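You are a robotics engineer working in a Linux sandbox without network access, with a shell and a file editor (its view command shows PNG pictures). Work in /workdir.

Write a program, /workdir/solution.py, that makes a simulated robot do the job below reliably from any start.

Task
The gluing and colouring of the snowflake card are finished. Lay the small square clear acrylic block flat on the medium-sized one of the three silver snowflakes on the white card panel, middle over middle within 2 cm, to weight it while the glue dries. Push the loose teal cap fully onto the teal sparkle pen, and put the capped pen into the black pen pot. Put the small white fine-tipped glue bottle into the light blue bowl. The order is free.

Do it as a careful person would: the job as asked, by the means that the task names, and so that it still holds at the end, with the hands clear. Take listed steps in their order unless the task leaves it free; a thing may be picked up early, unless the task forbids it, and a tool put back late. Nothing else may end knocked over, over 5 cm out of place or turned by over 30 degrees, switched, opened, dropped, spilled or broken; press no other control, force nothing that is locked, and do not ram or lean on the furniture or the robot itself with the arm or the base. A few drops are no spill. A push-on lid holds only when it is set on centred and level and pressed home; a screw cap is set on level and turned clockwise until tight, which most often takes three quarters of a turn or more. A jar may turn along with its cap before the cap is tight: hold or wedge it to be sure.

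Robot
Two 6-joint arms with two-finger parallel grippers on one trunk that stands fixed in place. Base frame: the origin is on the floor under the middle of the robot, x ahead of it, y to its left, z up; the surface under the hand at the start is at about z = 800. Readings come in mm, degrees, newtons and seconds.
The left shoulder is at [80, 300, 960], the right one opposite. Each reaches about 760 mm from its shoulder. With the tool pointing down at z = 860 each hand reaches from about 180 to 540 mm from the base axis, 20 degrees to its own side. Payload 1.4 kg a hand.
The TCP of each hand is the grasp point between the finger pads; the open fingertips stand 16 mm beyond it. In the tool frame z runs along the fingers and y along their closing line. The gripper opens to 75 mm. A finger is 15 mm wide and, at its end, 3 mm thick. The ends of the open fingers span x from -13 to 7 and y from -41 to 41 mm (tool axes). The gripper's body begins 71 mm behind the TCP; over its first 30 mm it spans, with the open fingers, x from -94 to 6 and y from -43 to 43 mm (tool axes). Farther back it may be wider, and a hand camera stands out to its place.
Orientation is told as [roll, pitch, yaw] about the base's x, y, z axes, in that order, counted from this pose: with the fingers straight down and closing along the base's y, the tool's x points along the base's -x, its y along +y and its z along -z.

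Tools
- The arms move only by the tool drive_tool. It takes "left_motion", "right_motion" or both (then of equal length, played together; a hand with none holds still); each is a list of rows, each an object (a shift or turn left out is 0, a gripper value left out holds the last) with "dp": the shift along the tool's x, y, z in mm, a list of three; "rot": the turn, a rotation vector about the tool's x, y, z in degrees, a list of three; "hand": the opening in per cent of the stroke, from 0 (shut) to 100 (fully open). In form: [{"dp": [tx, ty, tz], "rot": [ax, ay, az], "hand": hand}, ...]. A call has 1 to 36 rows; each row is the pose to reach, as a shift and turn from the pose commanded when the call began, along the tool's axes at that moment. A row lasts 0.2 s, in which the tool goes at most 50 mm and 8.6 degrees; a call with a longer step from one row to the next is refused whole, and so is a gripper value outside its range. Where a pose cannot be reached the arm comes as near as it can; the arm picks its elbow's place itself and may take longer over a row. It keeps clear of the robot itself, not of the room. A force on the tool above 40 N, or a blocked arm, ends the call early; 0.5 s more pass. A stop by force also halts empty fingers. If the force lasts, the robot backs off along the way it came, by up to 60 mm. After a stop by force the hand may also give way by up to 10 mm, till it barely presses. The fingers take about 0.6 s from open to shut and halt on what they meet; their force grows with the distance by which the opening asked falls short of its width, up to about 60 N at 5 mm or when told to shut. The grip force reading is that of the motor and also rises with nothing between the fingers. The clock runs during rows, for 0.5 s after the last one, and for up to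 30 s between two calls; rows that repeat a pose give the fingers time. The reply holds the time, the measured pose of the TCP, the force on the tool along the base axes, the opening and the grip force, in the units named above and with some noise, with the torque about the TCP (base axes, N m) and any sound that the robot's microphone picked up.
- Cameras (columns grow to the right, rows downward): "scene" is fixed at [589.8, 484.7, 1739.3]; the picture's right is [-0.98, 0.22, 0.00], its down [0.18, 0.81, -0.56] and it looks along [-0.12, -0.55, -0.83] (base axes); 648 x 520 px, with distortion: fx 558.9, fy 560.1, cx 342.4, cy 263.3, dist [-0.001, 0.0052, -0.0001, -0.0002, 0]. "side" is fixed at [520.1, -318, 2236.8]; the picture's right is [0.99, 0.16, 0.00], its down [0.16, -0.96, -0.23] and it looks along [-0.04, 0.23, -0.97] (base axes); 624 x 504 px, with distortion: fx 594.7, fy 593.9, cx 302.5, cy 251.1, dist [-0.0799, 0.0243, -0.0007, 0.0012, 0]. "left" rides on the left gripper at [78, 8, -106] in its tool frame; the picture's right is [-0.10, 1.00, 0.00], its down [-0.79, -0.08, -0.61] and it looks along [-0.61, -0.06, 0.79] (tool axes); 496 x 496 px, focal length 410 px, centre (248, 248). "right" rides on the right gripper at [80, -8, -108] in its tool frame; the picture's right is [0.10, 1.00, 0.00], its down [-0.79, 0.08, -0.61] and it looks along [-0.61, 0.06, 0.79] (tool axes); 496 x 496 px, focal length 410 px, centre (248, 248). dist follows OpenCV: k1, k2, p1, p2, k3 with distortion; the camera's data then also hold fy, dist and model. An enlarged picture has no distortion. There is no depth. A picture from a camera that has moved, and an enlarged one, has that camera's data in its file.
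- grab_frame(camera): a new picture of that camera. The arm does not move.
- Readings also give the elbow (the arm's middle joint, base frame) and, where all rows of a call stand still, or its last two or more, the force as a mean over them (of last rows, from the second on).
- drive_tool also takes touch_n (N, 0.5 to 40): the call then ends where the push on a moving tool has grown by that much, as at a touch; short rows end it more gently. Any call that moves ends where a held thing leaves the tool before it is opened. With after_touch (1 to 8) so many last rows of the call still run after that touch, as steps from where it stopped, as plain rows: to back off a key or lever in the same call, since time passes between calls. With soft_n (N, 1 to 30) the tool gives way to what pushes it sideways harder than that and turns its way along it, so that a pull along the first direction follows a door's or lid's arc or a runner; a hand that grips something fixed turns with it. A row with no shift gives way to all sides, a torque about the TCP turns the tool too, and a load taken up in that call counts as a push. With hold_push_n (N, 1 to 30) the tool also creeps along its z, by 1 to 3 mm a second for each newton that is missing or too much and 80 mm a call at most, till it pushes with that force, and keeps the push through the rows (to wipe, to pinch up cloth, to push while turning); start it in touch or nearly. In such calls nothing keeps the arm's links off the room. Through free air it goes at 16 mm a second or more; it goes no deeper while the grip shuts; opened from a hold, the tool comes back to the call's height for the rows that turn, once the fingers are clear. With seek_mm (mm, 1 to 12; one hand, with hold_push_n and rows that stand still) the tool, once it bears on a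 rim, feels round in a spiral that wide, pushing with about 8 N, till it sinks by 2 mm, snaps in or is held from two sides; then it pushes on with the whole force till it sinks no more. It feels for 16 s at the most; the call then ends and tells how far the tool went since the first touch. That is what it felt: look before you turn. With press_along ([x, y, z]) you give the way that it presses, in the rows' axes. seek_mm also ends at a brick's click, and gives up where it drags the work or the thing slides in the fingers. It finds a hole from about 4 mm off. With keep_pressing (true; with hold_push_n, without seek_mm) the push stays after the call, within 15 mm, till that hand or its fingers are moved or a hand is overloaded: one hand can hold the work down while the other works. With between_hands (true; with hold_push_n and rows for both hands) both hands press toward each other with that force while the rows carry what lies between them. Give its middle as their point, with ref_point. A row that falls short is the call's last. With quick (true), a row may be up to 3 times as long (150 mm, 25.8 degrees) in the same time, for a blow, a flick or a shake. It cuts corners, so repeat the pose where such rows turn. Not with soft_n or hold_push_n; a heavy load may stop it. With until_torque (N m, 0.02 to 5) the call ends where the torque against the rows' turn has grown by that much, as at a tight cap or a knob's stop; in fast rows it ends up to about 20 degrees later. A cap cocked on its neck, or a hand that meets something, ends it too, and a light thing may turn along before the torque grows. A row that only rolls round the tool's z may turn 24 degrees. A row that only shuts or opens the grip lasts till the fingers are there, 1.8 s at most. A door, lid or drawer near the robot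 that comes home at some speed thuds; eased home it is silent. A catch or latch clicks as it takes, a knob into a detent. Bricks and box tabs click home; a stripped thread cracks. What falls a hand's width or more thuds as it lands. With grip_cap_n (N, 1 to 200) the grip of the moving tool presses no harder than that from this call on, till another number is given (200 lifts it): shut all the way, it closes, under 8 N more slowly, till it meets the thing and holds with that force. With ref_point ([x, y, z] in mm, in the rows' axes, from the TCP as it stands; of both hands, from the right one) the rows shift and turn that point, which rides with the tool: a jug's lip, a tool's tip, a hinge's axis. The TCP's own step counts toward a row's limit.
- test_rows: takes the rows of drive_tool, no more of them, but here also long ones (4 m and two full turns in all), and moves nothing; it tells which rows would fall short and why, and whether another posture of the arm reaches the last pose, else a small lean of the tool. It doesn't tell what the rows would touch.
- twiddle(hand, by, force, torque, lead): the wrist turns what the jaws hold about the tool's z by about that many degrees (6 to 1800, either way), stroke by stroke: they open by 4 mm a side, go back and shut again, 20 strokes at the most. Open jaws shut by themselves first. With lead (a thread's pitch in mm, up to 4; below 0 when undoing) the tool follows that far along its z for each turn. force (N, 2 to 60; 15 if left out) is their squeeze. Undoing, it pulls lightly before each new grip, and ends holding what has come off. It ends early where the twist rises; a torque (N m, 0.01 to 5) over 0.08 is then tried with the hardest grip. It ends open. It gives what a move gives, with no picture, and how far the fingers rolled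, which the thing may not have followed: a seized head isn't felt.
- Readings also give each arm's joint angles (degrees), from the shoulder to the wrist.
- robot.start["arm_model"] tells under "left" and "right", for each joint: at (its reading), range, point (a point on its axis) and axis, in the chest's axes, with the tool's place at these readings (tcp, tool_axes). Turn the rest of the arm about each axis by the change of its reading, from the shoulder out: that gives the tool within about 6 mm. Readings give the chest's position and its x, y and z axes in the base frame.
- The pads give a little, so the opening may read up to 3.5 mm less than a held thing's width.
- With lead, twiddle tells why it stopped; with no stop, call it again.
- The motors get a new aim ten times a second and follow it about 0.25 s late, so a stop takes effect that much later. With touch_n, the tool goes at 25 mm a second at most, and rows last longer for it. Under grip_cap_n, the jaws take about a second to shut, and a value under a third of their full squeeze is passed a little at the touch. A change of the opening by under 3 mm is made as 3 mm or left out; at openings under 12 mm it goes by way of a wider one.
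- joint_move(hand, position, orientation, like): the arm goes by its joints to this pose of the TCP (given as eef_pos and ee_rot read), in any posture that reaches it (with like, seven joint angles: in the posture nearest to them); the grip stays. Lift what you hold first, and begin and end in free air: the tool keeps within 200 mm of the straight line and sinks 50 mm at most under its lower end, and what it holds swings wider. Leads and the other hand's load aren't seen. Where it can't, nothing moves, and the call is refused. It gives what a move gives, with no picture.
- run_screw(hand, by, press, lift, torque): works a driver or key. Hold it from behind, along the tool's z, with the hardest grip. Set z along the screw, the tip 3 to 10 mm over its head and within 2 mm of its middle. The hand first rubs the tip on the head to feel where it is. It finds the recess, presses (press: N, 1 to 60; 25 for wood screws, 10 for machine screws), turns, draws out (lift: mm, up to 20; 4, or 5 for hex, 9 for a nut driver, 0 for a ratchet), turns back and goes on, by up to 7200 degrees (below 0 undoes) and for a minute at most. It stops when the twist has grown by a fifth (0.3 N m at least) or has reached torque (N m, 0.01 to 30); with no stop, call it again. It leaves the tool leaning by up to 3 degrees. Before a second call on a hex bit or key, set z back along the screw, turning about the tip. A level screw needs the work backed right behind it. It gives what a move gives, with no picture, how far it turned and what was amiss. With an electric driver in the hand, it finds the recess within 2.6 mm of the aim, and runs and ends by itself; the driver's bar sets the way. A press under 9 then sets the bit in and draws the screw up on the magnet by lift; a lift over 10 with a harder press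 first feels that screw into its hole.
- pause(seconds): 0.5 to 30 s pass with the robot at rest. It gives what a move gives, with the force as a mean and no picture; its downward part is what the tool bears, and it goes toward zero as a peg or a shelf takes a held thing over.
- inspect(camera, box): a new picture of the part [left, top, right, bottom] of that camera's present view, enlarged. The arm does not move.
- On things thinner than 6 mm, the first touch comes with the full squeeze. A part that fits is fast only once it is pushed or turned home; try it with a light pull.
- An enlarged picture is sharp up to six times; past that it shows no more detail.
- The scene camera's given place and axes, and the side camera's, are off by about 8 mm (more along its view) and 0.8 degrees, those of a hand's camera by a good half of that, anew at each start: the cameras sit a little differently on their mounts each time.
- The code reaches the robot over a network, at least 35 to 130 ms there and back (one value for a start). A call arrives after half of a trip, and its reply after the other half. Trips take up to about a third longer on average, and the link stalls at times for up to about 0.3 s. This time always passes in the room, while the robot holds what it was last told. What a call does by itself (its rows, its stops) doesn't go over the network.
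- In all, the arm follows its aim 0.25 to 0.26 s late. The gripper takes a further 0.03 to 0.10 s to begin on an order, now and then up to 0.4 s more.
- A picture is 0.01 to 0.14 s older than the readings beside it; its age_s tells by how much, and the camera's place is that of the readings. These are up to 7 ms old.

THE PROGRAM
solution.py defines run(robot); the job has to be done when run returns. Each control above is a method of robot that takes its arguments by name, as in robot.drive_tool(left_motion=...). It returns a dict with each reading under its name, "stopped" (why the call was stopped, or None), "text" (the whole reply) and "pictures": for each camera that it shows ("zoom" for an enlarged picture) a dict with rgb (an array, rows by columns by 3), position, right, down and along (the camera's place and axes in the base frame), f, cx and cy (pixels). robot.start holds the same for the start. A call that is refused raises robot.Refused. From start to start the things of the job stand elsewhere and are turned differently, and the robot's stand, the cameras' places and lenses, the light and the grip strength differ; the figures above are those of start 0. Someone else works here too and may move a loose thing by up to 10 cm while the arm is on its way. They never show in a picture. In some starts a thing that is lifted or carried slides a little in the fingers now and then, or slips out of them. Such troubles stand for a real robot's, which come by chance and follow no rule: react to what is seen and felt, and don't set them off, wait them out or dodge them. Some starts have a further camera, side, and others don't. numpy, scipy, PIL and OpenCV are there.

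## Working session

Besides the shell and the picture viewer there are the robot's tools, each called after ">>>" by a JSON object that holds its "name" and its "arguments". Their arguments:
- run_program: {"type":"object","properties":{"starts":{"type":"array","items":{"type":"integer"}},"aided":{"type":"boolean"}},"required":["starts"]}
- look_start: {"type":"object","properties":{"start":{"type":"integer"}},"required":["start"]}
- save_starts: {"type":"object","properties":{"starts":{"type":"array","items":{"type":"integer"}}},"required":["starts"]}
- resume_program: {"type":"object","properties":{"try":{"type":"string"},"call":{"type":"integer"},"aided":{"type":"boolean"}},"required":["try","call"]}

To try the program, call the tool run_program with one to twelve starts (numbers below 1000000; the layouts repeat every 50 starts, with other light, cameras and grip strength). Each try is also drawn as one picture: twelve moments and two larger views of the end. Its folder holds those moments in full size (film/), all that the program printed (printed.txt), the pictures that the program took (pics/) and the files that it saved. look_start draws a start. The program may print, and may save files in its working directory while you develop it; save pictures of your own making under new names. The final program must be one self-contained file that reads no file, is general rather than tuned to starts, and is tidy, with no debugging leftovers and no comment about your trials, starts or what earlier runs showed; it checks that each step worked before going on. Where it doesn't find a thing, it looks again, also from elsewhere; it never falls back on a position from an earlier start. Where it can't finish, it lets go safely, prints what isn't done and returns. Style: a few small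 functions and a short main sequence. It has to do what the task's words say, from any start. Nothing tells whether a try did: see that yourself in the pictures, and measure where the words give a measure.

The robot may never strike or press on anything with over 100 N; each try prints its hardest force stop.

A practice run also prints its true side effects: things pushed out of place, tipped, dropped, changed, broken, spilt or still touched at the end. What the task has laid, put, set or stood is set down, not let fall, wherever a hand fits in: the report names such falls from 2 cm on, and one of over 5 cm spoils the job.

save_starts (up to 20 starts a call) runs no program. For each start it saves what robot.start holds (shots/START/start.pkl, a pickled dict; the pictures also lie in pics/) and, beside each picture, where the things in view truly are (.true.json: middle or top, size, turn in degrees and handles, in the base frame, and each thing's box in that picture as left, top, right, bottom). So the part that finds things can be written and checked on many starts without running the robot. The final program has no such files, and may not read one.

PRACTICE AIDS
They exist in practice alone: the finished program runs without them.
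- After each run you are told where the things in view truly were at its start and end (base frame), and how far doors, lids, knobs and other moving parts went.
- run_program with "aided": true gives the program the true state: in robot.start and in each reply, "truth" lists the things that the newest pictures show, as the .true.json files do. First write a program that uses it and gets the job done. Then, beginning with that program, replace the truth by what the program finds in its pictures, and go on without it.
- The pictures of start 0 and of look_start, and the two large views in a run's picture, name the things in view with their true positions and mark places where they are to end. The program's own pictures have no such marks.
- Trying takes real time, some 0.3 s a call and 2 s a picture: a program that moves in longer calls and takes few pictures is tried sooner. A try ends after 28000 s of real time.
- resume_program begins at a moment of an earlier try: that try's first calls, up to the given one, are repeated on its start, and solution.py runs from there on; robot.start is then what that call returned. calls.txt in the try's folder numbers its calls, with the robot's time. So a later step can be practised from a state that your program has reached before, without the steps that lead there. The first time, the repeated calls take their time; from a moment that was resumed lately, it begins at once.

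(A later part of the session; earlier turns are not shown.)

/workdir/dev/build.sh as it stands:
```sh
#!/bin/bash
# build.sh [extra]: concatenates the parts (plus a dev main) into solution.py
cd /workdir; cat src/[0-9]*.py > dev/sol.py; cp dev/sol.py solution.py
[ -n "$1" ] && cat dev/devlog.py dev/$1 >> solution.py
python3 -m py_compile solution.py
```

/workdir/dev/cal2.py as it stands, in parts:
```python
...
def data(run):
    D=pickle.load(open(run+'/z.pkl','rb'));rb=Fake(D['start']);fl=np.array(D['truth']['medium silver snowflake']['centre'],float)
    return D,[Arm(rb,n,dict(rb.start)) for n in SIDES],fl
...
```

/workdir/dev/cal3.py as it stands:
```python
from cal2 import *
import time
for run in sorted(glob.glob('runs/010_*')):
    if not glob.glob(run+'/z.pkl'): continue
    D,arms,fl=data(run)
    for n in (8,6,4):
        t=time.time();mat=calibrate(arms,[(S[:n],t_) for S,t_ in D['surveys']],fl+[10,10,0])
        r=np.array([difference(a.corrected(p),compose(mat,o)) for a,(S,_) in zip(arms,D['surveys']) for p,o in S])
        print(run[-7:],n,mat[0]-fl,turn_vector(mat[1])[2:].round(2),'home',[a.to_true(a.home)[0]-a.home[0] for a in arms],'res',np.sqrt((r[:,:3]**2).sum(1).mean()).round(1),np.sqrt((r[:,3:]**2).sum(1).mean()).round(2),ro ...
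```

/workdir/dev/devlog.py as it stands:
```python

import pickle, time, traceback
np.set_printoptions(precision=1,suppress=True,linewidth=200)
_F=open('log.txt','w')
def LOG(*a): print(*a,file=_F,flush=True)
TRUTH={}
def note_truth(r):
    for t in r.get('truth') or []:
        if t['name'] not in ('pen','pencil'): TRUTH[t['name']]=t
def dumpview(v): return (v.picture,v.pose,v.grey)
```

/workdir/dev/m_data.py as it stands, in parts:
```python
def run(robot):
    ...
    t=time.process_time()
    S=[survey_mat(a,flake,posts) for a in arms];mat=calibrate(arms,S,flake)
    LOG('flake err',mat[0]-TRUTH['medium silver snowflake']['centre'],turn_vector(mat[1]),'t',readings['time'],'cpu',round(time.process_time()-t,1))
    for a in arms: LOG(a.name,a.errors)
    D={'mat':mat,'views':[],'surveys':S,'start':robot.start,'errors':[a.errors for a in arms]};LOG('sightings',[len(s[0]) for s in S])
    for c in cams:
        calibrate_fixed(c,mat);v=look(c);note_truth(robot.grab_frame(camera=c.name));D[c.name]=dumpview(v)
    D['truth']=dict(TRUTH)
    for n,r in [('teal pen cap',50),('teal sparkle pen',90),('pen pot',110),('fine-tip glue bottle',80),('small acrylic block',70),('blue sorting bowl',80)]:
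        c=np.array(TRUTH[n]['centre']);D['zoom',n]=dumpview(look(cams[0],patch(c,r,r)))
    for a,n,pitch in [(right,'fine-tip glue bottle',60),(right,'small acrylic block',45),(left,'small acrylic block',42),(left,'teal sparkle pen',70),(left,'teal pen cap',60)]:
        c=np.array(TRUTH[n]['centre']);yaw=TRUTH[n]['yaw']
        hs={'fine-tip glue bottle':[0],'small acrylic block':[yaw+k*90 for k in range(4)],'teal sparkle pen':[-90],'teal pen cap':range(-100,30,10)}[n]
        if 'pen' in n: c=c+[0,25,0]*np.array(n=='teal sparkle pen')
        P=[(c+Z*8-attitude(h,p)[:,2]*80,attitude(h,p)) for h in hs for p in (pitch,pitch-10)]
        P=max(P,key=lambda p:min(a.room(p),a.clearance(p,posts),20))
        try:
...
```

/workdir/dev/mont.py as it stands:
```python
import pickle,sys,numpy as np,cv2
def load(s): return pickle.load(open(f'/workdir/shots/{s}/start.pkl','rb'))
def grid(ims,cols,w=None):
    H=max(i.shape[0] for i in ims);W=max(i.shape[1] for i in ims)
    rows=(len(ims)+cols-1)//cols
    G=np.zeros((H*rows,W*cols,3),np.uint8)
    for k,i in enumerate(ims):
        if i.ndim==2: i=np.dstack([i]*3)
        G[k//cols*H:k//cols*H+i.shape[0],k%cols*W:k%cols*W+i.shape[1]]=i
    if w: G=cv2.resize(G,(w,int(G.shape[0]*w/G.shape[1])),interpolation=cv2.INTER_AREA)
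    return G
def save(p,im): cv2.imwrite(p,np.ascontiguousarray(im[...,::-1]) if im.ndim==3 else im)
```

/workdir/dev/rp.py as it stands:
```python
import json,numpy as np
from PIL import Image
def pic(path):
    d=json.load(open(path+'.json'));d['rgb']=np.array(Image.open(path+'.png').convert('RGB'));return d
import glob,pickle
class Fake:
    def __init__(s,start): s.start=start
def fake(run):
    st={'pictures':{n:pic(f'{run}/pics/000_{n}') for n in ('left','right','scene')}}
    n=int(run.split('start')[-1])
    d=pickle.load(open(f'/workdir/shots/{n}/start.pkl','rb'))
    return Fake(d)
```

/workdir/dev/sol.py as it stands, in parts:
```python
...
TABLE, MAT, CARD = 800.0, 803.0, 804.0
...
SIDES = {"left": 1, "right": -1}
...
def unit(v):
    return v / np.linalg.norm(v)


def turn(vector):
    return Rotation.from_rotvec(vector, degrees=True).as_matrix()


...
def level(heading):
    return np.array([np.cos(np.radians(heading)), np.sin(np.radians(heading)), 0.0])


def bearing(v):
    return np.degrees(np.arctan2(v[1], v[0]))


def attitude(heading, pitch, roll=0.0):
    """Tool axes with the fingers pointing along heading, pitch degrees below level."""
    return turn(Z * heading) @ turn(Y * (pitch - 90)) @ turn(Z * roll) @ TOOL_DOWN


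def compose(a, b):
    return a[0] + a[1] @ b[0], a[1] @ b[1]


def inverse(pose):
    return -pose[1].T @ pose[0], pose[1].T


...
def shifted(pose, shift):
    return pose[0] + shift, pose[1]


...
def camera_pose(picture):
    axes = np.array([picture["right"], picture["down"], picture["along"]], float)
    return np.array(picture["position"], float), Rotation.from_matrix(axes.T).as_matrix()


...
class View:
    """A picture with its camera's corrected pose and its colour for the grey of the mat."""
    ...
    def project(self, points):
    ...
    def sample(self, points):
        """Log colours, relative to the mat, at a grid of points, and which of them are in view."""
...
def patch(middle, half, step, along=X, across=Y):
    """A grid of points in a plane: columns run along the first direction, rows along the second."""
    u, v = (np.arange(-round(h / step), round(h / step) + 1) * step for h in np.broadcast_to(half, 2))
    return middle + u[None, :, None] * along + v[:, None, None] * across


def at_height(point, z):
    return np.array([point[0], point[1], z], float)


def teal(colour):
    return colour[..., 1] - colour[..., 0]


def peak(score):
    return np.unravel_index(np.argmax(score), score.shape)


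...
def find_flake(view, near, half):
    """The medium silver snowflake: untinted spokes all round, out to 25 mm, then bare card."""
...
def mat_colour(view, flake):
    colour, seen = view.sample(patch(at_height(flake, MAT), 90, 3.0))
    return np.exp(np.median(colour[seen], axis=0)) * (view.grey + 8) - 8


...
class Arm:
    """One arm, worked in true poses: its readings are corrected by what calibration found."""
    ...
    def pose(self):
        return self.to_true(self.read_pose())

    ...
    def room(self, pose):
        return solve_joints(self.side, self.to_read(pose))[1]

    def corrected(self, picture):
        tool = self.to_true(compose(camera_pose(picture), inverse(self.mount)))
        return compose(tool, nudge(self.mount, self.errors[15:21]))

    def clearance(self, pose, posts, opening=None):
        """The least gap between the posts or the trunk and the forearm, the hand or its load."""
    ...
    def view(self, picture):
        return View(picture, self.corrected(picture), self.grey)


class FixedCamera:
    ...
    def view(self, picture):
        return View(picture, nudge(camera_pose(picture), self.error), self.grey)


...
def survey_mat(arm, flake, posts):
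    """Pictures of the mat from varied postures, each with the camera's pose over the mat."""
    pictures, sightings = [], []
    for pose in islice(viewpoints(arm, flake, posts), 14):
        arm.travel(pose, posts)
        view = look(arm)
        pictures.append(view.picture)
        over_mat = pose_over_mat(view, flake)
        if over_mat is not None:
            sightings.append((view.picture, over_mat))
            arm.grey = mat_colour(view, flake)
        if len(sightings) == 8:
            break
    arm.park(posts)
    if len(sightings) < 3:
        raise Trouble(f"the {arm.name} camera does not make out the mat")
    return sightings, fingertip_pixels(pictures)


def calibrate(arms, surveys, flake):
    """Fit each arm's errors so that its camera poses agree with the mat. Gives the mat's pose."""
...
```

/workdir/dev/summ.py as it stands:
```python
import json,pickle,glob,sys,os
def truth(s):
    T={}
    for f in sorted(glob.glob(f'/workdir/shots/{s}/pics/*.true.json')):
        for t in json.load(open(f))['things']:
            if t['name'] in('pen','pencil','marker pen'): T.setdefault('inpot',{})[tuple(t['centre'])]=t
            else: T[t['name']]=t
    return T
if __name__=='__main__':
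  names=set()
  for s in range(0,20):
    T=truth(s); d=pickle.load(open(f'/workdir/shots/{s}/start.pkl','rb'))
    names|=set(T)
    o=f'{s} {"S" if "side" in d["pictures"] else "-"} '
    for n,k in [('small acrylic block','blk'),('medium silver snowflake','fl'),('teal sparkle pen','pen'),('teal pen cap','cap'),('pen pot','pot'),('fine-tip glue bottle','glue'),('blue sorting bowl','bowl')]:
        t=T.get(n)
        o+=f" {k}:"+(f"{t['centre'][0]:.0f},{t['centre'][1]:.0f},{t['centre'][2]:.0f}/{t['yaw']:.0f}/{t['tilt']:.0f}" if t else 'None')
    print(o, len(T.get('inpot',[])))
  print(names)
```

```bash
cd /workdir && sed -i 's/if len(sightings) == 8:/if len(sightings) == 6:/' src/40_calib.py && dev/build.sh
cat > dev/feas.py <<'EOF'
import sys; sys.path.insert(0,'/workdir/dev')
from sol import *
from rp import *
from summ import truth
np.set_printoptions(precision=0,suppress=True,linewidth=220)
rb=fake('x_start17');L,R=[Arm(rb,n,dict(rb.start)) for n in SIDES]
def lay(s):
    T=truth(s);pen=np.array(T['medium silver snowflake']['centre'])+[-232,96,2.];pot=np.array(T['pen pot']['centre'])
    return T,pen,pot,np.array([[pot[0],pot[1],48,978]])
if __name__=='__main__':
  for s in range(40):
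    T,pen,pot,posts=lay(s);out=[]
    for a,h in ((L,-90),(L,90),(R,90)):
        best=(-99,)
        for pitch in range(50,111,10):
            for along in (-10,10,25):
                P=(pen+Y*along+Z*8,attitude(h,pitch));H=shifted(P,-60*P[1][:,2])
                sc=min(a.clearance(P,posts,35),a.clearance(H,posts,35)) if min(a.room(P),a.room(H))>3 else -99
                best=max(best,(round(sc),pitch,along))
        out.append(best)
    cap=pen+[65,31,28];cb=[]
    for pitch in (80,70,60,50):
        b=(-99,)
        for h in range(-110,91,10):
            P=(cap,attitude(h,pitch));H=shifted(P,-60*P[1][:,2])
            if min(L.room(P),L.room(H))>3: b=max(b,(round(min(L.clearance(P,posts,35),L.clearance(H,posts,35))),h))
        cb.append(b)
    print(s,pen[:2],pot[:2]-pen[:2],out,'cap',cb)
EOF
python3 dev/feas.py
```

```text
Traceback (most recent call last):
  File "/workdir/dev/feas.py", line 6, in <module>
    rb=fake('x_start17');L,R=[Arm(rb,n,dict(rb.start)) for n in SIDES]
  File "/workdir/dev/rp.py", line 9, in fake
    st={'pictures':{n:pic(f'{run}/pics/000_{n}') for n in ('left','right','scene')}}
                      ~~~^^^^^^^^^^^^^^^^^^^^^^^
  File "/workdir/dev/rp.py", line 4, in pic
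    d=json.load(open(path+'.json'));d['rgb']=np.array(Image.open(path+'.png').convert('RGB'));return d
                ~~~~^^^^^^^^^^^^^^
FileNotFoundError: [Errno 2] No such file or directory: 'x_start17/pics/000_left.json'
```

```bash
cd /workdir && sed -i "/st={'pictures'/d" dev/rp.py && python3 dev/feas.py | sed 's/np.int64//g; s/[(),]//g'
```

```text
0 [495.  99.] [-49. 181.] [41 90 -10 40 80 10 99 50 -10] cap [-99 54 40 62 40 67 40]
1 [395. 149.] [ 60. 244.] [126 100 -10 113 90 -10 112 60 -10] cap [112 -20 118 10 120 0 114 70]
2 [495.  99.] [ 10. 222.] [78 90 -10 89 90 -10 99 50 -10] cap [-99 84 40 100 30 105 20]
3 [495.  99.] [-42. 214.] [72 90 -10 70 80 10 99 50 -10] cap [-99 66 20 78 50 97 50]
4 [445.  49.] [-49. 192.] [52 90 -10 -6 100 10 100 50 -10] cap [57 -10 60 50 68 40 71 40]
5 [495. 149.] [-50. 163.] [27 100 10 42 80 -10 -99 110 25] cap [-99 46 60 61 60 67 50]
6 [445. 149.] [ 40. 250.] [128 100 -10 129 80 -10 97 60 -10] cap [117 -20 121 20 127 10 120 70]
7 [495. 149.] [-48. 251.] [111 100 10 129 80 -10 -99 110 25] cap [-99 108 60 128 60 140 60]
8 [445.  49.] [-80. 149.] [31 90 -10 -44 100 10 77 50 -10] cap [39 -90 36 50 44 50 54 50]
9 [345.  49.] [-17. 215.] [98 110 10 -99 110 25 113 60 -10] cap [65 -20 74 70 89 60 94 60]
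10 [495.  99.] [ 30. 138.] [-5 90 -10 6 90 -10 60 50 -10] cap [-99 11 40 20 20 20 20]
11 [495. 199.] [-71. 124.] [25 110 10 23 70 -10 -99 110 25] cap [29 10 27 70 44 70 56 70]
12 [395.  99.] [-45. 160.] [65 110 -10 -9 90 10 81 50 -10] cap [37 -90 37 80 55 70 68 70]
13 [445. 149.] [ 20. 154.] [57 110 -10 33 80 -10 75 50 -10] cap [21 -20 28 40 38 20 38 20]
14 [445.  49.] [-42. 207.] [65 90 -10 5 100 10 113 60 -10] cap [62 40 69 40 72 40 75 30]
15 [495.  99.] [ -4. 278.] [133 90 -10 138 80 10 99 50 -10] cap [-99 132 40 143 50 135 50]
16 [445.  49.] [-71. 186.] [54 90 -10 -11 100 10 100 50 -10] cap [62 -90 63 50 68 40 65 50]
17 [445. 149.] [ 14. 166.] [69 110 -10 45 80 -10 87 50 -10] cap [33 -20 39 40 50 20 51 20]
18 [395. 149.] [ -1. 176.] [79 110 -10 44 90 -10 93 50 -10] cap [42 -110 46 50 61 40 66 30]
19 [395.  99.] [-15. 230.] [113 110 10 66 90 10 122 70 -10] cap [83 -20 93 60 101 60 109 50]
20 [445. 199.] [ 40. 189.] [93 110 -10 81 70 -10 79 50 -10] cap [60 0 67 10 67 10 67 10]
21 [395.  99.] [  4. 246.] [124 100 -10 88 90 10 126 70 -10] cap [92 10 99 60 112 50 124 30]
22 [395. 199.] [ 40. 282.] [138 90 -10 143 80 -10 92 50 10] cap [152 -10 144 20 147 90 148 80]
23 [445. 149.] [ 32. 233.] [113 110 10 112 80 -10 97 60 -10] cap [98 -20 105 20 112 10 109 20]
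24 [495.  99.] [-61. 220.] [82 90 -10 71 80 10 99 50 -10] cap [-99 69 0 77 50 94 50]
25 [495. 149.] [ 50. 230.] [91 100 10 109 80 -10 -99 110 25] cap [-99 106 10 106 10 106 10]
26 [495.  99.] [-45. 250.] [108 90 -10 102 80 10 99 50 -10] cap [-99 91 40 111 50 128 50]
27 [445.  99.] [ 28. 151.] [29 100 -10 19 90 -10 73 50 -10] cap [15 -30 21 40 32 20 32 20]
28 [495. 199.] [-53. 216.] [102 110 10 109 70 -10 -99 110 25] cap [77 -10 88 70 107 60 121 50]
29 [495.  99.] [-49. 187.] [47 90 -10 46 80 10 99 50 -10] cap [-99 59 40 65 30 70 50]
30 [445.  49.] [-47. 249.] [107 90 -10 42 100 10 129 70 -10] cap [67 -90 81 0 90 30 100 50]
31 [445. 199.] [ -2. 298.] [138 90 -10 143 80 25 79 50 -10] cap [155 40 152 50 158 80 148 80]
32 [495.  99.] [ 13. 212.] [68 90 -10 80 90 -10 99 50 -10] cap [-99 76 40 90 30 95 20]
33 [495.  99.] [ 25. 152.] [8 90 -10 20 90 -10 73 50 -10] cap [-99 23 40 34 20 34 20]
34 [395. 149.] [ -2. 140.] [43 110 -10 8 90 -10 62 50 -10] cap [12 -100 12 60 28 50 35 30]
35 [495. 149.] [ -2. 151.] [9 100 10 32 80 -10 -99 110 25] cap [-99 25 60 42 40 44 30]
36 [495.  99.] [-36. 204.] [61 90 -10 63 80 10 99 50 -10] cap [-99 64 10 72 50 91 50]
37 [495.  99.] [-65. 200.] [65 90 -10 61 80 10 99 50 -10] cap [-99 64 10 68 40 75 50]
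38 [495. 199.] [ 18. 131.] [14 110 10 23 70 -10 -99 110 25] cap [6 -20 13 40 17 30 17 30]
39 [395. 149.] [ 42. 156.] [61 110 -10 24 90 -10 77 50 -10] cap [23 -20 32 20 34 10 34 10]
```

```bash
cd /workdir && cat > dev/recal.py <<'EOF'
from cal2 import *
out={}
for run in sorted(glob.glob('runs/010_*')):
    if not glob.glob(run+'/z.pkl'): continue
    D,arms,fl=data(run);mat=calibrate(arms,D['surveys'],fl);fix=compose(mat,inverse(D['mat']));V=[]
    for k,v in D.items():
        if k in('scene','side') or k[0]=='zoom': V.append((k,(v[0],compose(fix,v[1]),v[2]),D['truth']))
    for (n,v,T),a in zip(D['views'],[arms[1]]*2+[arms[0]]*3):
        if len(D['views'])==5: V.append((('hand',n),(v[0],a.corrected(v[0]),v[2]),T))
    out[run]=V;print(run,len(D['views']))
pickle.dump(out,open('dev/views010.pkl','wb'))
EOF
python3 dev/recal.py && python3 - <<'EOF'
import sys,pickle; sys.path.insert(0,'/workdir/dev')
from sol import *
from mont import *
V=pickle.load(open('dev/views010.pkl','rb'));ims=[]
for run in list(V)[:3]:
    h=[v for v in V[run] if v[0][0]=='hand']
    if not h: continue
    ims+=[cv2.resize(v[1][0]['rgb'][:330],(330,220),interpolation=cv2.INTER_AREA) for v in h]
    ims+=[cv2.resize(v[1][0]['rgb'],(274,220),interpolation=cv2.INTER_AREA) for v in V[run] if v[0][0]=='zoom' and v[0][1]!='teal sparkle pen']
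save('v/a.png',grid(ims,5))
EOF
```

```text
runs/010_start0 5
runs/010_start17 5
runs/010_start21 5
runs/010_start26 5
runs/010_start33 5
```

View /workdir/v/a.png

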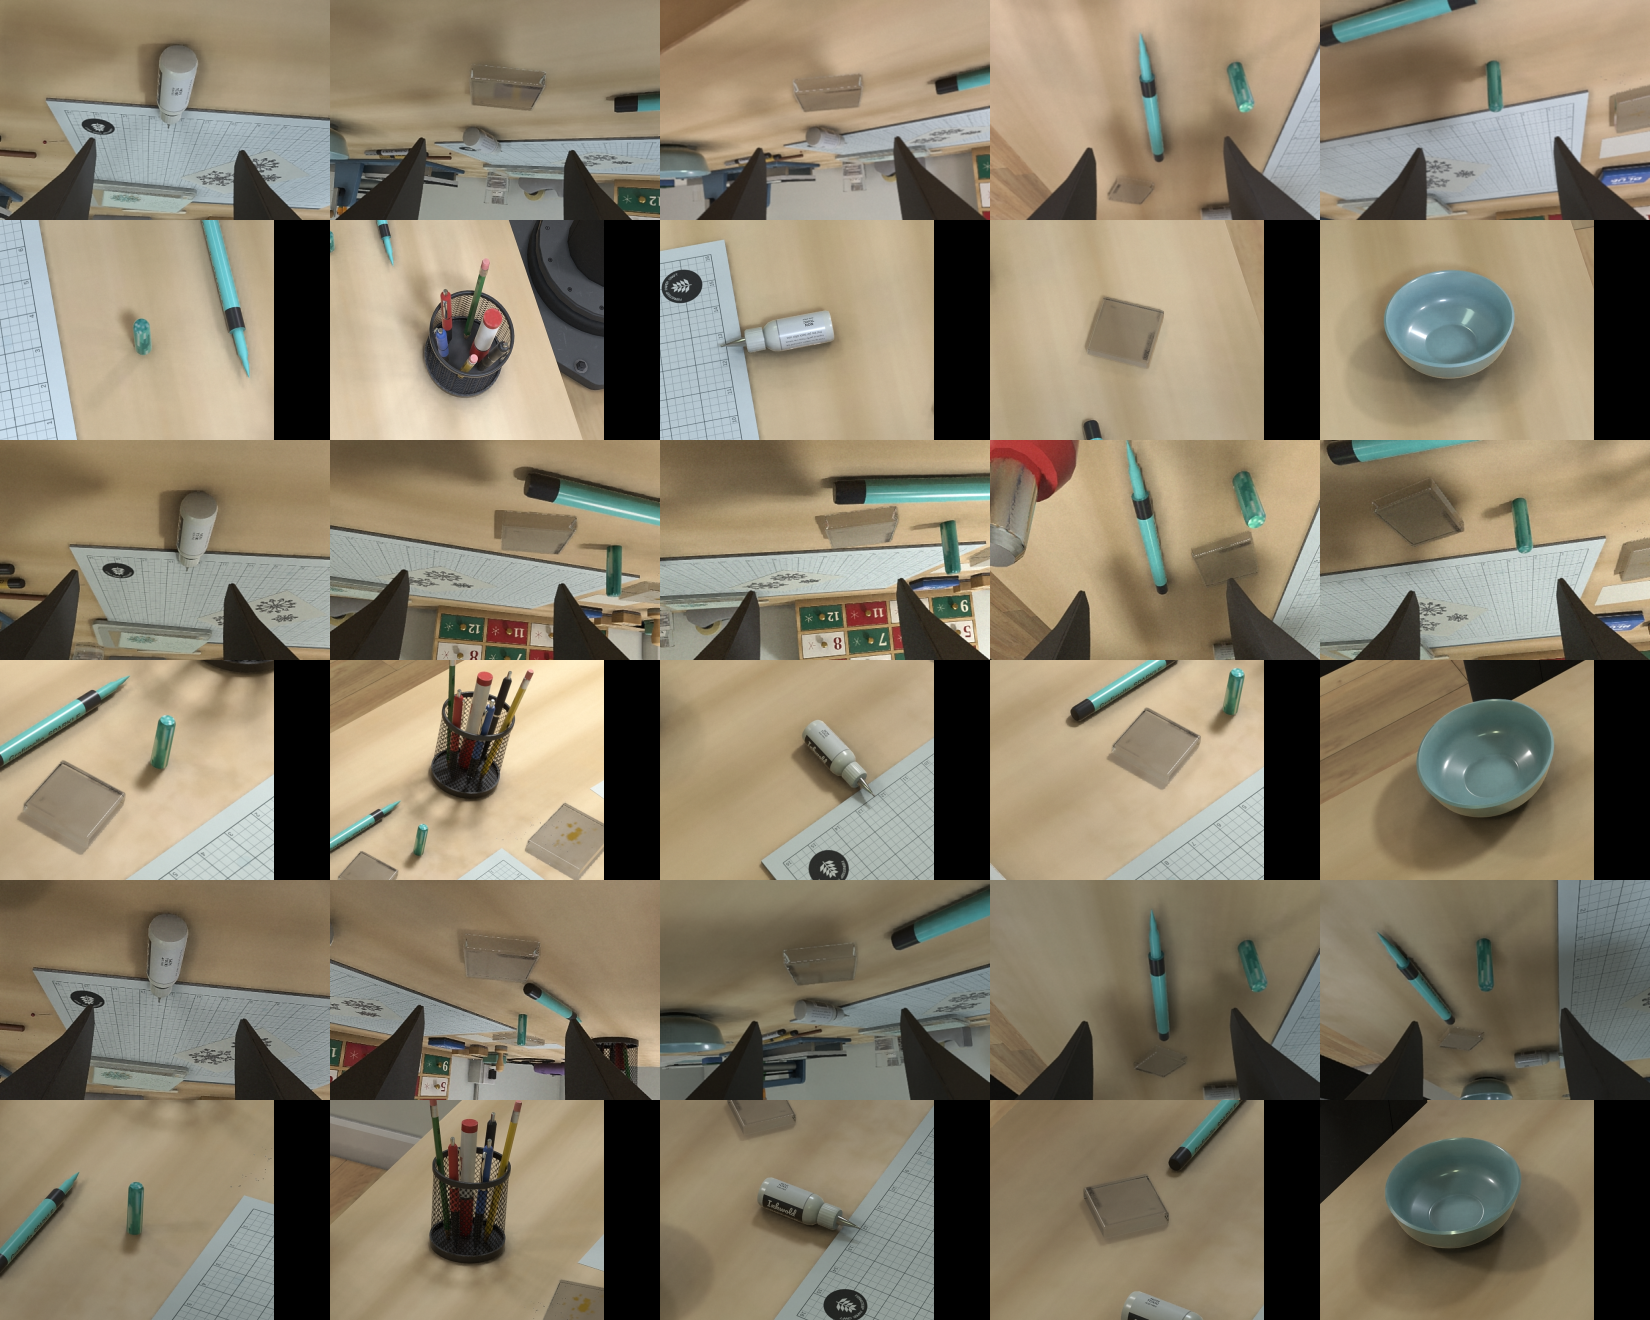

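```bash
cd /workdir && python3 - <<'EOF'
import sys,pickle; sys.path.insert(0,'/workdir/dev')
from sol import *
from mont import *
np.set_printoptions(precision=2,suppress=True,linewidth=200)
V=pickle.load(open('dev/views010.pkl','rb'));ims=[]
def strip(v,c,along,half,across=None):
    sight=unit(c-v.pose[0]);across=unit(np.cross(along,sight))
    col,seen=v.sample(patch(c,half,.15,along,across));im=np.clip(np.exp(col)*190,0,255).astype(np.uint8)
    n=im.shape[1]//2
    for k in range(-8,9):
        x=int(n+k*10/.15);cv2.line(im,(x,0),(x,14 if k else 30),(255,0,0),1)
    m=im.shape[0]//2
    for k in (-10,-5,0,5,10): cv2.line(im,(0,int(m+k/.15)),(12,int(m+k/.15)),(255,0,0),1)
    return im
rows=[]
for run in ('runs/010_start0','runs/010_start21','runs/010_start26'):
    d={k:(View(*v),T) for k,v,T in V[run]}
    v,T=d['zoom','teal sparkle pen'];a=strip(v,np.array(T['teal sparkle pen']['centre'])-[0,0,.5],Y,(80,11))
    v,T=d['hand','teal pen cap'];b=strip(v,np.array(T['teal pen cap']['centre'],float),Z,(28,11))
    rows.append(np.hstack([a,b]))
for run in ('runs/010_start0','runs/010_start21'):
    d={k:(View(*v),T) for k,v,T in V[run]}
    v,T=d['zoom','fine-tip glue bottle'];rows.append(strip(v,np.array(T['fine-tip glue bottle']['centre'],float),X,(70,17)))
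W=max(r.shape[1] for r in rows)
save('v/a.png',np.vstack([np.pad(r,((0,4),(0,W-r.shape[1]),(0,0))) for r in rows]))
for run in V:
    d={k:(View(*v),T) for k,v,T in V[run]};o=[]
    for k,n,off,h in [('zoom','teal sparkle pen',[0,-20,0],3),('zoom','teal sparkle pen',[0,23,0],3),('zoom','teal pen cap',[0,0,0],3),('hand','teal pen cap',[0,0,0],3),('zoom','fine-tip glue bottle',[0,0,0],9),('zoom','blue sorting bowl',[0,0,15],25),('zoom','small acrylic block',[0,0,0],14),('zoom','small acrylic block',[-45,0,0],6)]:
        v,T=d[k,n];c=np.median(v.sample(patch(np.add(T[n]['centre'],off),h,.5))[0],axis=(0,1));o.append(f'{c[1]-c[0]:5.2f}/{c[0]-c[2]:5.2f}/{c.mean():5.2f}')
    print(' | '.join(o))
print('barrel | band | cap | cap(hand) | bottle | bowl | block | wood   (teal/warm/light)')
EOF
```

```text
 0.47/-0.49/-0.15 | -0.08/ 0.02/-1.08 |  0.34/-0.22/-0.35 |  0.46/-0.36/-0.61 | -0.01/-0.02/ 0.02 |  0.18/-0.21/-0.36 | -0.17/ 0.37/-0.43 | -0.15/ 0.33/-0.04
 0.42/-0.43/-0.08 |  0.42/-0.43/-0.05 |  0.29/-0.08/-0.69 |  0.46/-0.36/-0.56 | -0.02/ 0.03/-0.21 |  0.19/-0.20/-0.54 | -0.13/ 0.24/-0.33 | -0.13/ 0.29/-0.29
 0.47/-0.48/-0.20 |  0.48/-0.49/-0.13 |  0.29/-0.15/-0.62 |  0.42/-0.30/-0.72 | -0.04/ 0.09/-0.15 |  0.18/-0.17/-0.50 | -0.15/ 0.29/-0.35 | -0.17/ 0.35/-0.17
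 0.50/-0.53/-0.15 | -0.03/ 0.01/-1.03 |  0.45/-0.33/-0.45 |  0.41/-0.29/-0.74 |  0.00/-0.04/ 0.04 |  0.19/-0.24/-0.35 | -0.18/ 0.38/-0.47 | -0.14/ 0.32/-0.03
 0.45/-0.48/-0.15 |  0.49/-0.51/-0.08 |  0.36/-0.25/-0.63 |  0.47/-0.39/-0.51 | -0.05/ 0.09/-0.23 |  0.14/-0.14/-0.46 | -0.11/ 0.17/-0.19 | -0.16/ 0.32/-0.05
barrel | band | cap | cap(hand) | bottle | bowl | block | wood   (teal/warm/light)
```

View /workdir/v/a.png

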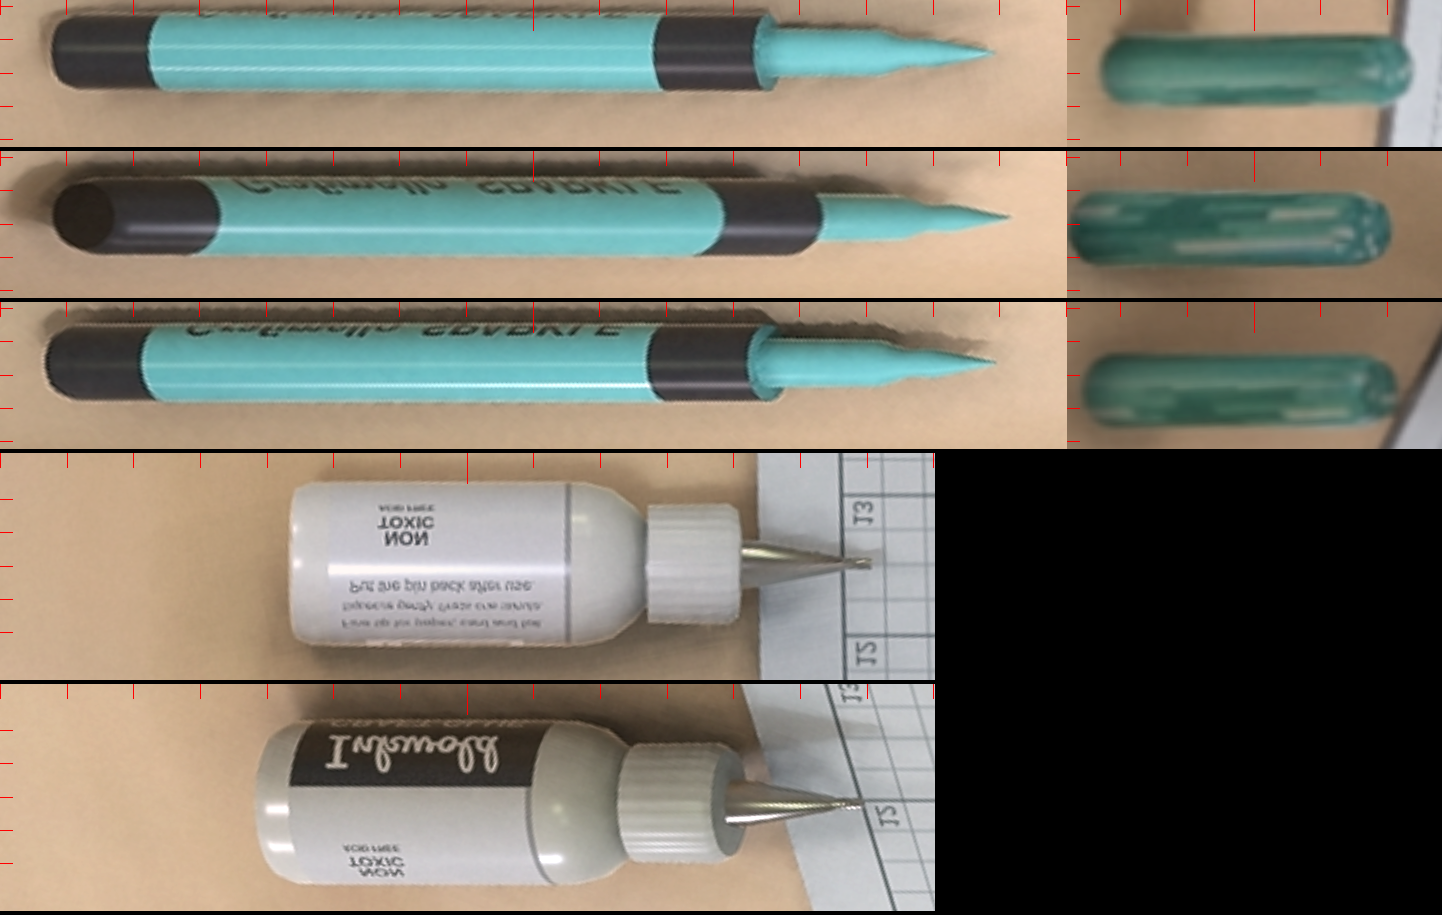

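```bash
cd /workdir && cat > src/25_things.py <<'EOF'
# ---------------------------------------------------------------- the things and how they look

def ramp(value, low, high):
    return np.clip((value - low) / (high - low), 0, 1)


def vivid(colour):
    return ramp(teal(colour), 0.12, 0.32)


def black(colour):
    light = colour.mean(axis=2)
    return ramp(np.percentile(light, 75) - light, 0.15, 0.7) * (1 - vivid(colour))


def red(colour):
    return ramp(-teal(colour), 0.4, 0.8)


def white(colour):
    return ramp(abs(colour[..., 0] - colour[..., 2] - 0.02), 0.26, 0.1) * ramp(teal(colour), 0.15, 0.05)


def pale_blue(colour):
    return ramp(abs(teal(colour) - 0.19), 0.18, 0.06)


def clear(colour):
    return ramp(teal(colour), 0.2, 0.1)


def rod(*rings):
    """Points of a round body along x, from (x, radius) pairs."""
    return np.array([x * X + np.roll(radius * level(a), 1) for x, radius in rings for a in range(0, 360, 15)])


def post(*rings):
    """The same, along z."""
    return np.roll(rod(*rings), -1, axis=1)


def slab(half, *heights):
    return np.array(list(product((-half, half), (-half, half), heights)), float)


@dataclass(eq=False)
class Shape:
    """Convex parts, each with a test of its colour, round an origin so high over the table."""
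    name: str
    height: float
    parts: list
    turns: range  # the headings in which it looks different
    enough: float  # the score from which it counts as seen

    def points(self):
        return np.vstack([points for points, _ in self.parts])


PEN_BUTT, PEN_SHOULDER, PEN_TIP, CAP_HALF, PEN_WIDTH = -70.0, 36.5, 70.0, 20.0, 11.0
BARREL = [(rod((PEN_BUTT, 5.3), (-54, 5.5)), black), (rod((-54, 5.5), (20.5, 5.5)), vivid),
          (rod((20.5, 5.5), (35.5, 5.5)), black)]
NIB = [(rod((PEN_SHOULDER, 3.3), (54, 3.1), (PEN_TIP, 0.2)), vivid)]
SLEEVE = rod((-CAP_HALF, 4.5), (1.5 - CAP_HALF, 5.3), (CAP_HALF, 5.3))  # its mouth is toward +x
PEN = Shape("pen", 5.5, BARREL + NIB, range(0, 360, 5), 0.3)
CAPPED_PEN = Shape("capped pen", 5.5, BARREL + [((PEN_SHOULDER + CAP_HALF) * X - SLEEVE, vivid)], range(0, 360, 5), 0.3)
CAP = Shape("cap", 5.3, [(SLEEVE, vivid)], range(0, 180, 12), 0.3)
STANDING_CAP = Shape("cap", CAP_HALF, [(SLEEVE @ turn(Y * 90).T, vivid)], range(1), 0.3)
BOTTLE = Shape("glue bottle", 12, [(rod((-27, 12), (20, 12), (27, 7)), white), (rod((27, 9), (41, 9)), white),
                                   (rod((41, 3.5), (60, 0.8)), clear)], range(0, 360, 10), 0.2)
BLOCK = Shape("block", 5, [(slab(24, -5, 5), clear), (slab(24, 5), clear)], range(0, 90, 6), 0.2)
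BOWL = Shape("bowl", 41, [(post((-41, 24), (-30, 41), (-16, 51), (0, 55)), clear), (post((0, 55)), pale_blue)], range(1), 0.2)
POT = Shape("pen pot", 98, [(post((-98, 40), (0, 40)), black), (post((-98, 40), (-93, 40)), black),
                            (post((0, 40)), clear)], range(1), 0.1)
MARKER_TOP = Shape("marker", 135, [(post((-4, 9), (4, 9)), red)], range(1), 0.2)


@dataclass
class Sighting:
    shape: Shape
    pose: tuple
    score: float


def edge_field(image):
    """Each pixel's edge direction, as the cosine and sine of twice its angle, faded where it is weak."""
    dx, dy = (ndimage.gaussian_filter(image, (1.1, 1.1, 0), order=order) for order in ((0, 1, 0), (1, 0, 0)))
    field = np.dstack([(dx * dx - dy * dy).sum(axis=2), (2 * dx * dy).sum(axis=2)])
    return field / ((dx * dx + dy * dy).sum(axis=2, keepdims=True) + 0.035**2)


def silhouettes(shape, pose, eye, plane):
    """The parts' outlines, as cast from the eye on the plane through the pose, the farthest first."""
    outlines = []
    for points, test in shape.parts:
        rays = points @ pose[1].T + pose[0] - eye
        cast = eye + rays * ((pose[0] - eye) @ plane[2] / (rays @ plane[2]))[:, None] - pose[0]
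        outlines.append((np.linalg.norm(rays.mean(axis=0)), cast @ plane[:2].T, test))
    return [outline[1:] for outline in sorted(outlines, key=lambda outline: -outline[0])]


def drawn(outlines, reach, step):
    """A picture of the outlines with one channel for each."""
    labels = np.zeros(2 * (2 * reach[::-1] + 1), np.uint8)
    for label, (points, _) in enumerate(outlines, 1):
        corners = np.rint(16 * (2 * (points / step + reach) + 0.5)).astype(np.int32)
        cv2.fillConvexPoly(labels, cv2.convexHull(corners), label, shift=4)
    return np.dstack([cv2.pyrDown(np.float32(labels == label), borderType=cv2.BORDER_REPLICATE) if 0 else
                      cv2.resize(np.float32(labels == label), None, fx=0.5, fy=0.5, interpolation=cv2.INTER_AREA)
                      for label in range(1, len(outlines) + 1)])


def match(view, shape, guess, half, step, turns, normal=Z, count=1):
    """The best fits of a shape's edges and colours, shifted from the guess within a plane and turned in it."""
    across = unit(np.cross(normal, guess[1][:, 0]))
    plane = np.array([np.cross(across, normal), across, normal])
    options = [turn(normal * angle) @ guess[1] for angle in turns]
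    outlines = [silhouettes(shape, (guess[0], axes), view.pose[0], plane) for axes in options]
    reach = np.max([abs(points).max(axis=0) for parts in outlines for points, _ in parts], axis=0)
    reach = (np.minimum(reach, 400) / step).astype(int) + 5
    places = patch(guess[0], half, step, *plane[:2])
    colour, seen = view.sample(patch(guess[0], (reach + np.array(places.shape[1::-1]) // 2) * step, step, *plane[:2]))
    edges = edge_field(colour) * seen[..., None]
    likeness = {test: np.float32(test(colour) * seen) for _, test in shape.parts}
    scores = []
    for parts in outlines:
        drawing = drawn(parts, reach, step)
        lines = edge_field(0.3 * drawing)
        score = cv2.matchTemplate(edges, lines / np.linalg.norm(lines, axis=2).sum(), cv2.TM_CCORR)
        for test, image in likeness.items():
            area = drawing[..., [test is own for _, own in parts]].sum(axis=2)
            score *= cv2.matchTemplate(image, area / (area.sum() + 1e-3), cv2.TM_CCORR)
        scores.append(score)
    best, which, found = np.max(scores, axis=0), np.argmax(scores, axis=0), []
    for _ in range(count):
        at = peak(best)
        found.append(Sighting(shape, (places[at], options[which[at]]), best[at]))
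        best[np.linalg.norm(places - places[at], axis=2) < 30] = 0
    return found


def on_table(shape, point, heading=0.0):
    return at_height(point, TABLE + shape.height), turn(Z * heading)


def search(view, shape, near, half, count=1):
    return match(view, shape, on_table(shape, near), half, 2.0, shape.turns, count=count)


def refine(view, sighting):
    turns = np.arange(-7, 8) if len(sighting.shape.turns) > 1 else [0]
    closer = match(view, sighting.shape, sighting.pose, 14, 1.0, turns)[0]
    final = match(view, closer.shape, closer.pose, 3, 0.5, np.multiply(turns, 0.25))[0]
    return Sighting(closer.shape, final.pose, closer.score)
EOF
python3 - <<'EOF'
s=open('/workdir/src/25_things.py').read()
s=s.replace('''cv2.pyrDown(np.float32(labels == label), borderType=cv2.BORDER_REPLICATE) if 0 else
                      ''','')
open('/workdir/src/25_things.py','w').write(s)
EOF
dev/build.sh; cat > dev/t_det.py <<'EOF'
import sys,pickle,time; sys.path.insert(0,'/workdir/dev')
from sol import *
np.set_printoptions(precision=1,suppress=True,linewidth=200)
V=pickle.load(open('/workdir/dev/views010.pkl','rb'))
SH={'teal sparkle pen':PEN,'teal pen cap':STANDING_CAP,'pen pot':POT,'fine-tip glue bottle':BOTTLE,'small acrylic block':BLOCK,'blue sorting bowl':BOWL}
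def err(s,t):
    e=(s.pose[0]-t['centre'])[:2];h=bearing(s.pose[1][:,0])
    dh={PEN:h-t['yaw']-180,BOTTLE:h-t['yaw']-90,BLOCK:(h-t['yaw']+45)%90-45}.get(s.shape,0)
    return f'{s.score:.2f}({e[0]:4.1f},{e[1]:4.1f},{(dh+180)%360-180:4.1f})'
if __name__=='__main__':
  for n,sh in SH.items():
    for src in ('zoom','hand'):
        o=[];t0=time.time()
        for run in V:
            for k,v,T in V[run]:
                if k==(src,n):
                    v=View(*v);c=search(v,sh,np.add(T[n]['centre'],[7,-6,0]),40)[0];o.append(err(refine(v,c),T[n]))
        if o: print(sh.name[:6],src,' '.join(o),round((time.time()-t0)/len(o),2))
EOF
python3 dev/t_det.py
```

```text
pen zoom 0.70( 3.0,-0.5, 0.2) 0.49( 2.5, 1.0, 0.0) 0.63( 1.5, 1.5, 0.2) 0.62( 2.0, 0.0, 0.0) 0.64( 2.0, 0.0,-0.2) 0.43
pen hand 0.55( 2.0, 1.5, 0.0) 0.60( 2.5, 3.0, 0.0) 0.56( 1.5, 2.0, 0.0) 0.53( 1.5, 2.5, 0.0) 0.01(10.3, 8.5,10.5) 0.44
cap zoom 0.56( 3.0,-0.5, 0.0) 0.55( 3.0, 0.5, 0.0) 0.60( 1.5, 0.0, 0.0) 0.64( 2.0, 0.0, 0.0) 0.60( 2.0,-1.5, 0.0) 0.01
cap hand 0.65( 1.0,-0.5, 0.0) 0.64( 1.0, 0.5, 0.0) 0.62( 1.5, 3.0, 0.0) 0.64( 0.0, 3.0, 0.0) 0.67( 2.5,-0.5, 0.0) 0.01
pen po zoom 0.73( 3.5,-1.0, 0.0) 0.65( 3.0,-0.5, 0.0) 0.65( 1.5,-1.0, 0.0) 0.62( 3.0, 0.0, 0.0) 0.63( 3.0,-1.5, 0.0) 0.12
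glue b zoom 0.65( 0.0,-0.5, 0.0) 0.41(-0.5, 1.0,-0.5) 0.35(-1.0, 1.5,-0.8) 0.48(-0.5, 0.0, 0.5) 0.29(-2.3,-1.5, 1.2) 0.26
glue b hand 0.50(-3.0, 0.0, 0.0) 0.42(-5.5,-0.5, 0.0) 0.46(-3.5, 0.5, 0.0) 0.53(-3.5, 1.0, 0.0) 0.52(-4.5, 0.0, 0.0) 0.25
block zoom 0.70( 4.5,-0.9,-1.0) 0.57( 4.7,-5.1,-0.2) 0.53( 5.2,-2.6, 0.0) 0.61( 3.4, 0.3, 0.2) 0.45( 4.3,-3.4,-1.5) 0.12
block hand 0.54( 5.9,-1.0,-0.5) 0.56( 5.5,-4.6, 1.0) 0.56( 0.8, 2.9, 0.0) 0.57( 0.3,-1.2, 1.2) 0.41( 2.0, 1.8, 2.0) 0.46( 2.4,-0.6, 1.8) 0.45( 0.2,-1.9, 2.8) 0.47( 5.0,-5.3,-0.5) 0.43( 1.9,-0.9, 1.0) 0.46( 5.6,-2.1, 0.0) 0.15
bowl zoom 0.80( 4.0, 1.0, 0.0) 0.79( 4.0, 0.0, 0.0) 0.75( 3.0,-0.5, 0.0) 0.77( 3.0, 1.5, 0.0) 0.78( 1.0,-2.0, 0.0) 0.04
```

```bash
cd /workdir && cat > dev/overlay.py <<'EOF'
from sol import *
def overlay(v,sights,size=300,pad=1.5,cols=((255,0,0),(0,160,0),(0,0,255))):
    px=v.project(sights[0].shape.points()@sights[0].pose[1].T+sights[0].pose[0]);c=(px.min(0)+px.max(0))/2;h=np.ptp(px,axis=0).max()*pad/2
    k=size/2/h;M=np.array([[k,0,size/2-k*(c[0]-.5)-.5],[0,k,size/2-k*(c[1]-.5)-.5]])
    im=cv2.warpAffine(v.picture['rgb'],M,(size,size),flags=cv2.INTER_CUBIC)
    for s,col in zip(sights,cols):
        for pts,_ in s.shape.parts:
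            p=(v.project(pts@s.pose[1].T+s.pose[0])-c)*k+size/2-.5
            for q in cv2.convexHull(p.astype(np.float32))[:,0] if len(pts)<=8 else []: cv2.circle(im,tuple(int(round(a)) for a in q),2,col,-1)
            if len(pts)>8: cv2.polylines(im,[cv2.convexHull(np.rint(p*16).astype(np.int32))],True,col,1,cv2.LINE_AA,4)
    return im
EOF
python3 - <<'EOF'
import sys; sys.path.insert(0,'/workdir/dev')
from t_det import *
from overlay import *
from mont import *
ims=[];n='small acrylic block'
for src in ('zoom','hand'):
  for run in V:
    for k,v,T in V[run]:
        if k==(src,n):
            v=View(*v);s=refine(v,search(v,BLOCK,T[n]['centre'],40)[0]);ims.append(overlay(v,[s,Sighting(BLOCK,on_table(BLOCK,np.add(T[n]['centre'],[2.5,0,0]),T[n]['yaw']),0)],pad=1.3))
print(T[n])
save('v/a.png',grid(ims[:10],5))
EOF
```

```text
{'name': 'small acrylic block', 'centre': [584.0, -53.0, 805.0], 'size': [48.0, 48.0, 10.0], 'yaw': -15.0, 'tilt': 0, 'foot_top_z': [800.0, 810.0]}
```

View /workdir/v/a.png

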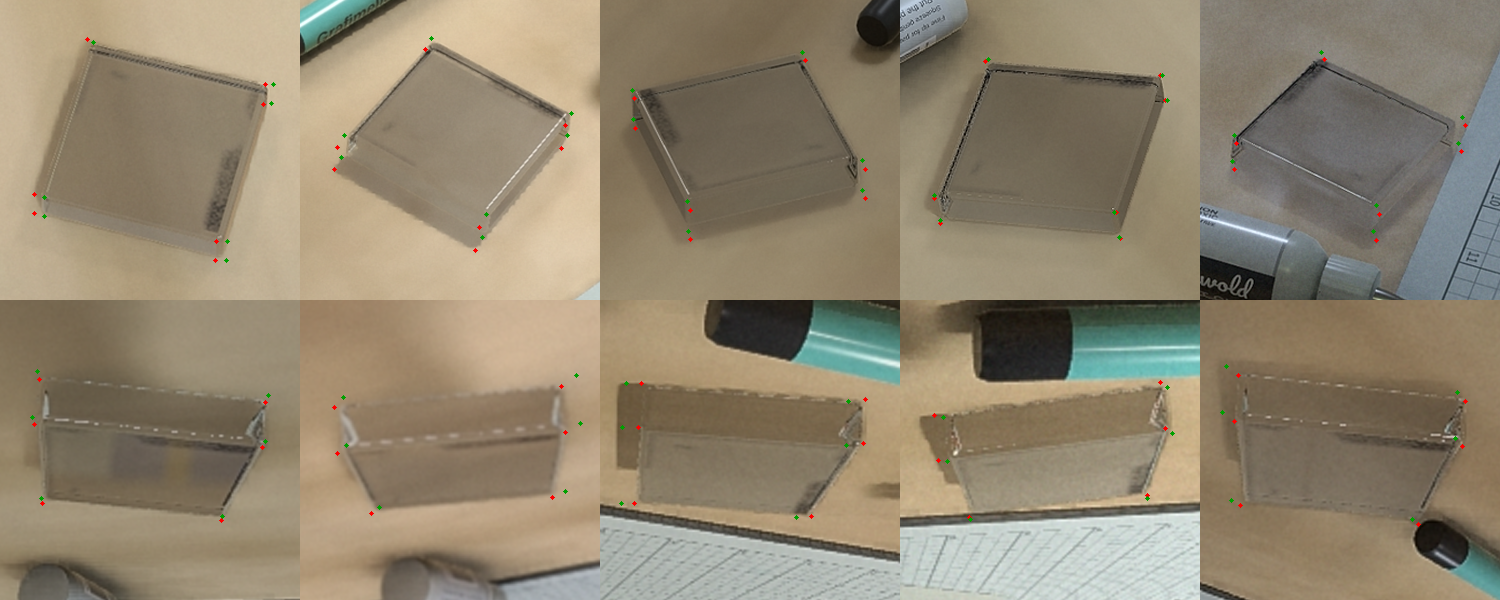

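```bash
cd /workdir && sed -i 's/slab(24, -5, 5), clear), (slab(24, 5)/slab(23.6, -5, 5), clear), (slab(23.6, 5)/' src/25_things.py && dev/build.sh && cat > dev/t_wide.py <<'EOF'
from t_det import *
from mont import load
from summ import truth
from multiprocessing import Pool
cv2.setNumThreads(1)
cam=sys.argv[1]
def one(s):
    p=load(s)['pictures'][cam];T=truth(s);v=View(p,camera_pose(p),np.full(3,170.))
    fl=np.array(T['medium silver snowflake']['centre'],float);f,_=find_flake(v,fl,60);v.pose=shifted(v.pose,fl-f);v.grey=mat_colour(v,fl)
    T.setdefault('teal pen cap',{'centre':fl+[-167,127,16]});out={}
    for n,sh in SH.items():
        if n not in T: continue
        t=time.time();C=[refine(v,c) for c in search(v,sh,fl+[-170,0,0],(210,480),3)]
        d=[np.linalg.norm((c.pose[0]-T[n]['centre'])[:2]) for c in C]
        ok=[c.score for c,e in zip(C,d) if e<25];bad=max((c for c,e in zip(C,d) if e>=25),key=lambda c:c.score)
        out[n]=(max(ok+[0]),bad.score,(bad.pose[0]-fl)[:2].round(),time.time()-t)
    return out
R=Pool(2).map(one,range(40))
for n in SH:
    r=[(s,*o[n]) for s,o in enumerate(R) if n in o]
    print(n,'true',np.percentile([a[1] for a in r],[10,25,50]).round(2)*100,'false',np.percentile([a[2] for a in r],[50,90,100]).round(2)*100,'time',round(np.mean([a[4] for a in r]),1))
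    print('   ',' '.join(f'{a[0]}:{a[1]:.2f}/{a[2]:.2f}@{a[3].astype(int)}' for a in r if a[1]<1.2*a[2]))
EOF
cd dev; time python3 t_wide.py scene
```

```text
multiprocessing.pool.RemoteTraceback: 
"""
Traceback (most recent call last):
  File "/workdir/dev/t_wide.py", line 15, in one
    ok=[c.score for c,e in zip(C,d) if e<25];bad=max((c for c,e in zip(C,d) if e>=25),key=lambda c:c.score)
                                                 ~~~^^^^^^^^^^^^^^^^^^^^^^^^^^^^^^^^^^^^^^^^^^^^^^^^^^^^^^^
ValueError: max() iterable argument is empty
"""

The above exception was the direct cause of the following exception:

Traceback (most recent call last):
  File "/workdir/dev/t_wide.py", line 18, in <module>
    R=Pool(2).map(one,range(40))
ValueError: max() iterable argument is empty

real	0m22.745s
user	0m40.579s
sys	0m0.646s
```

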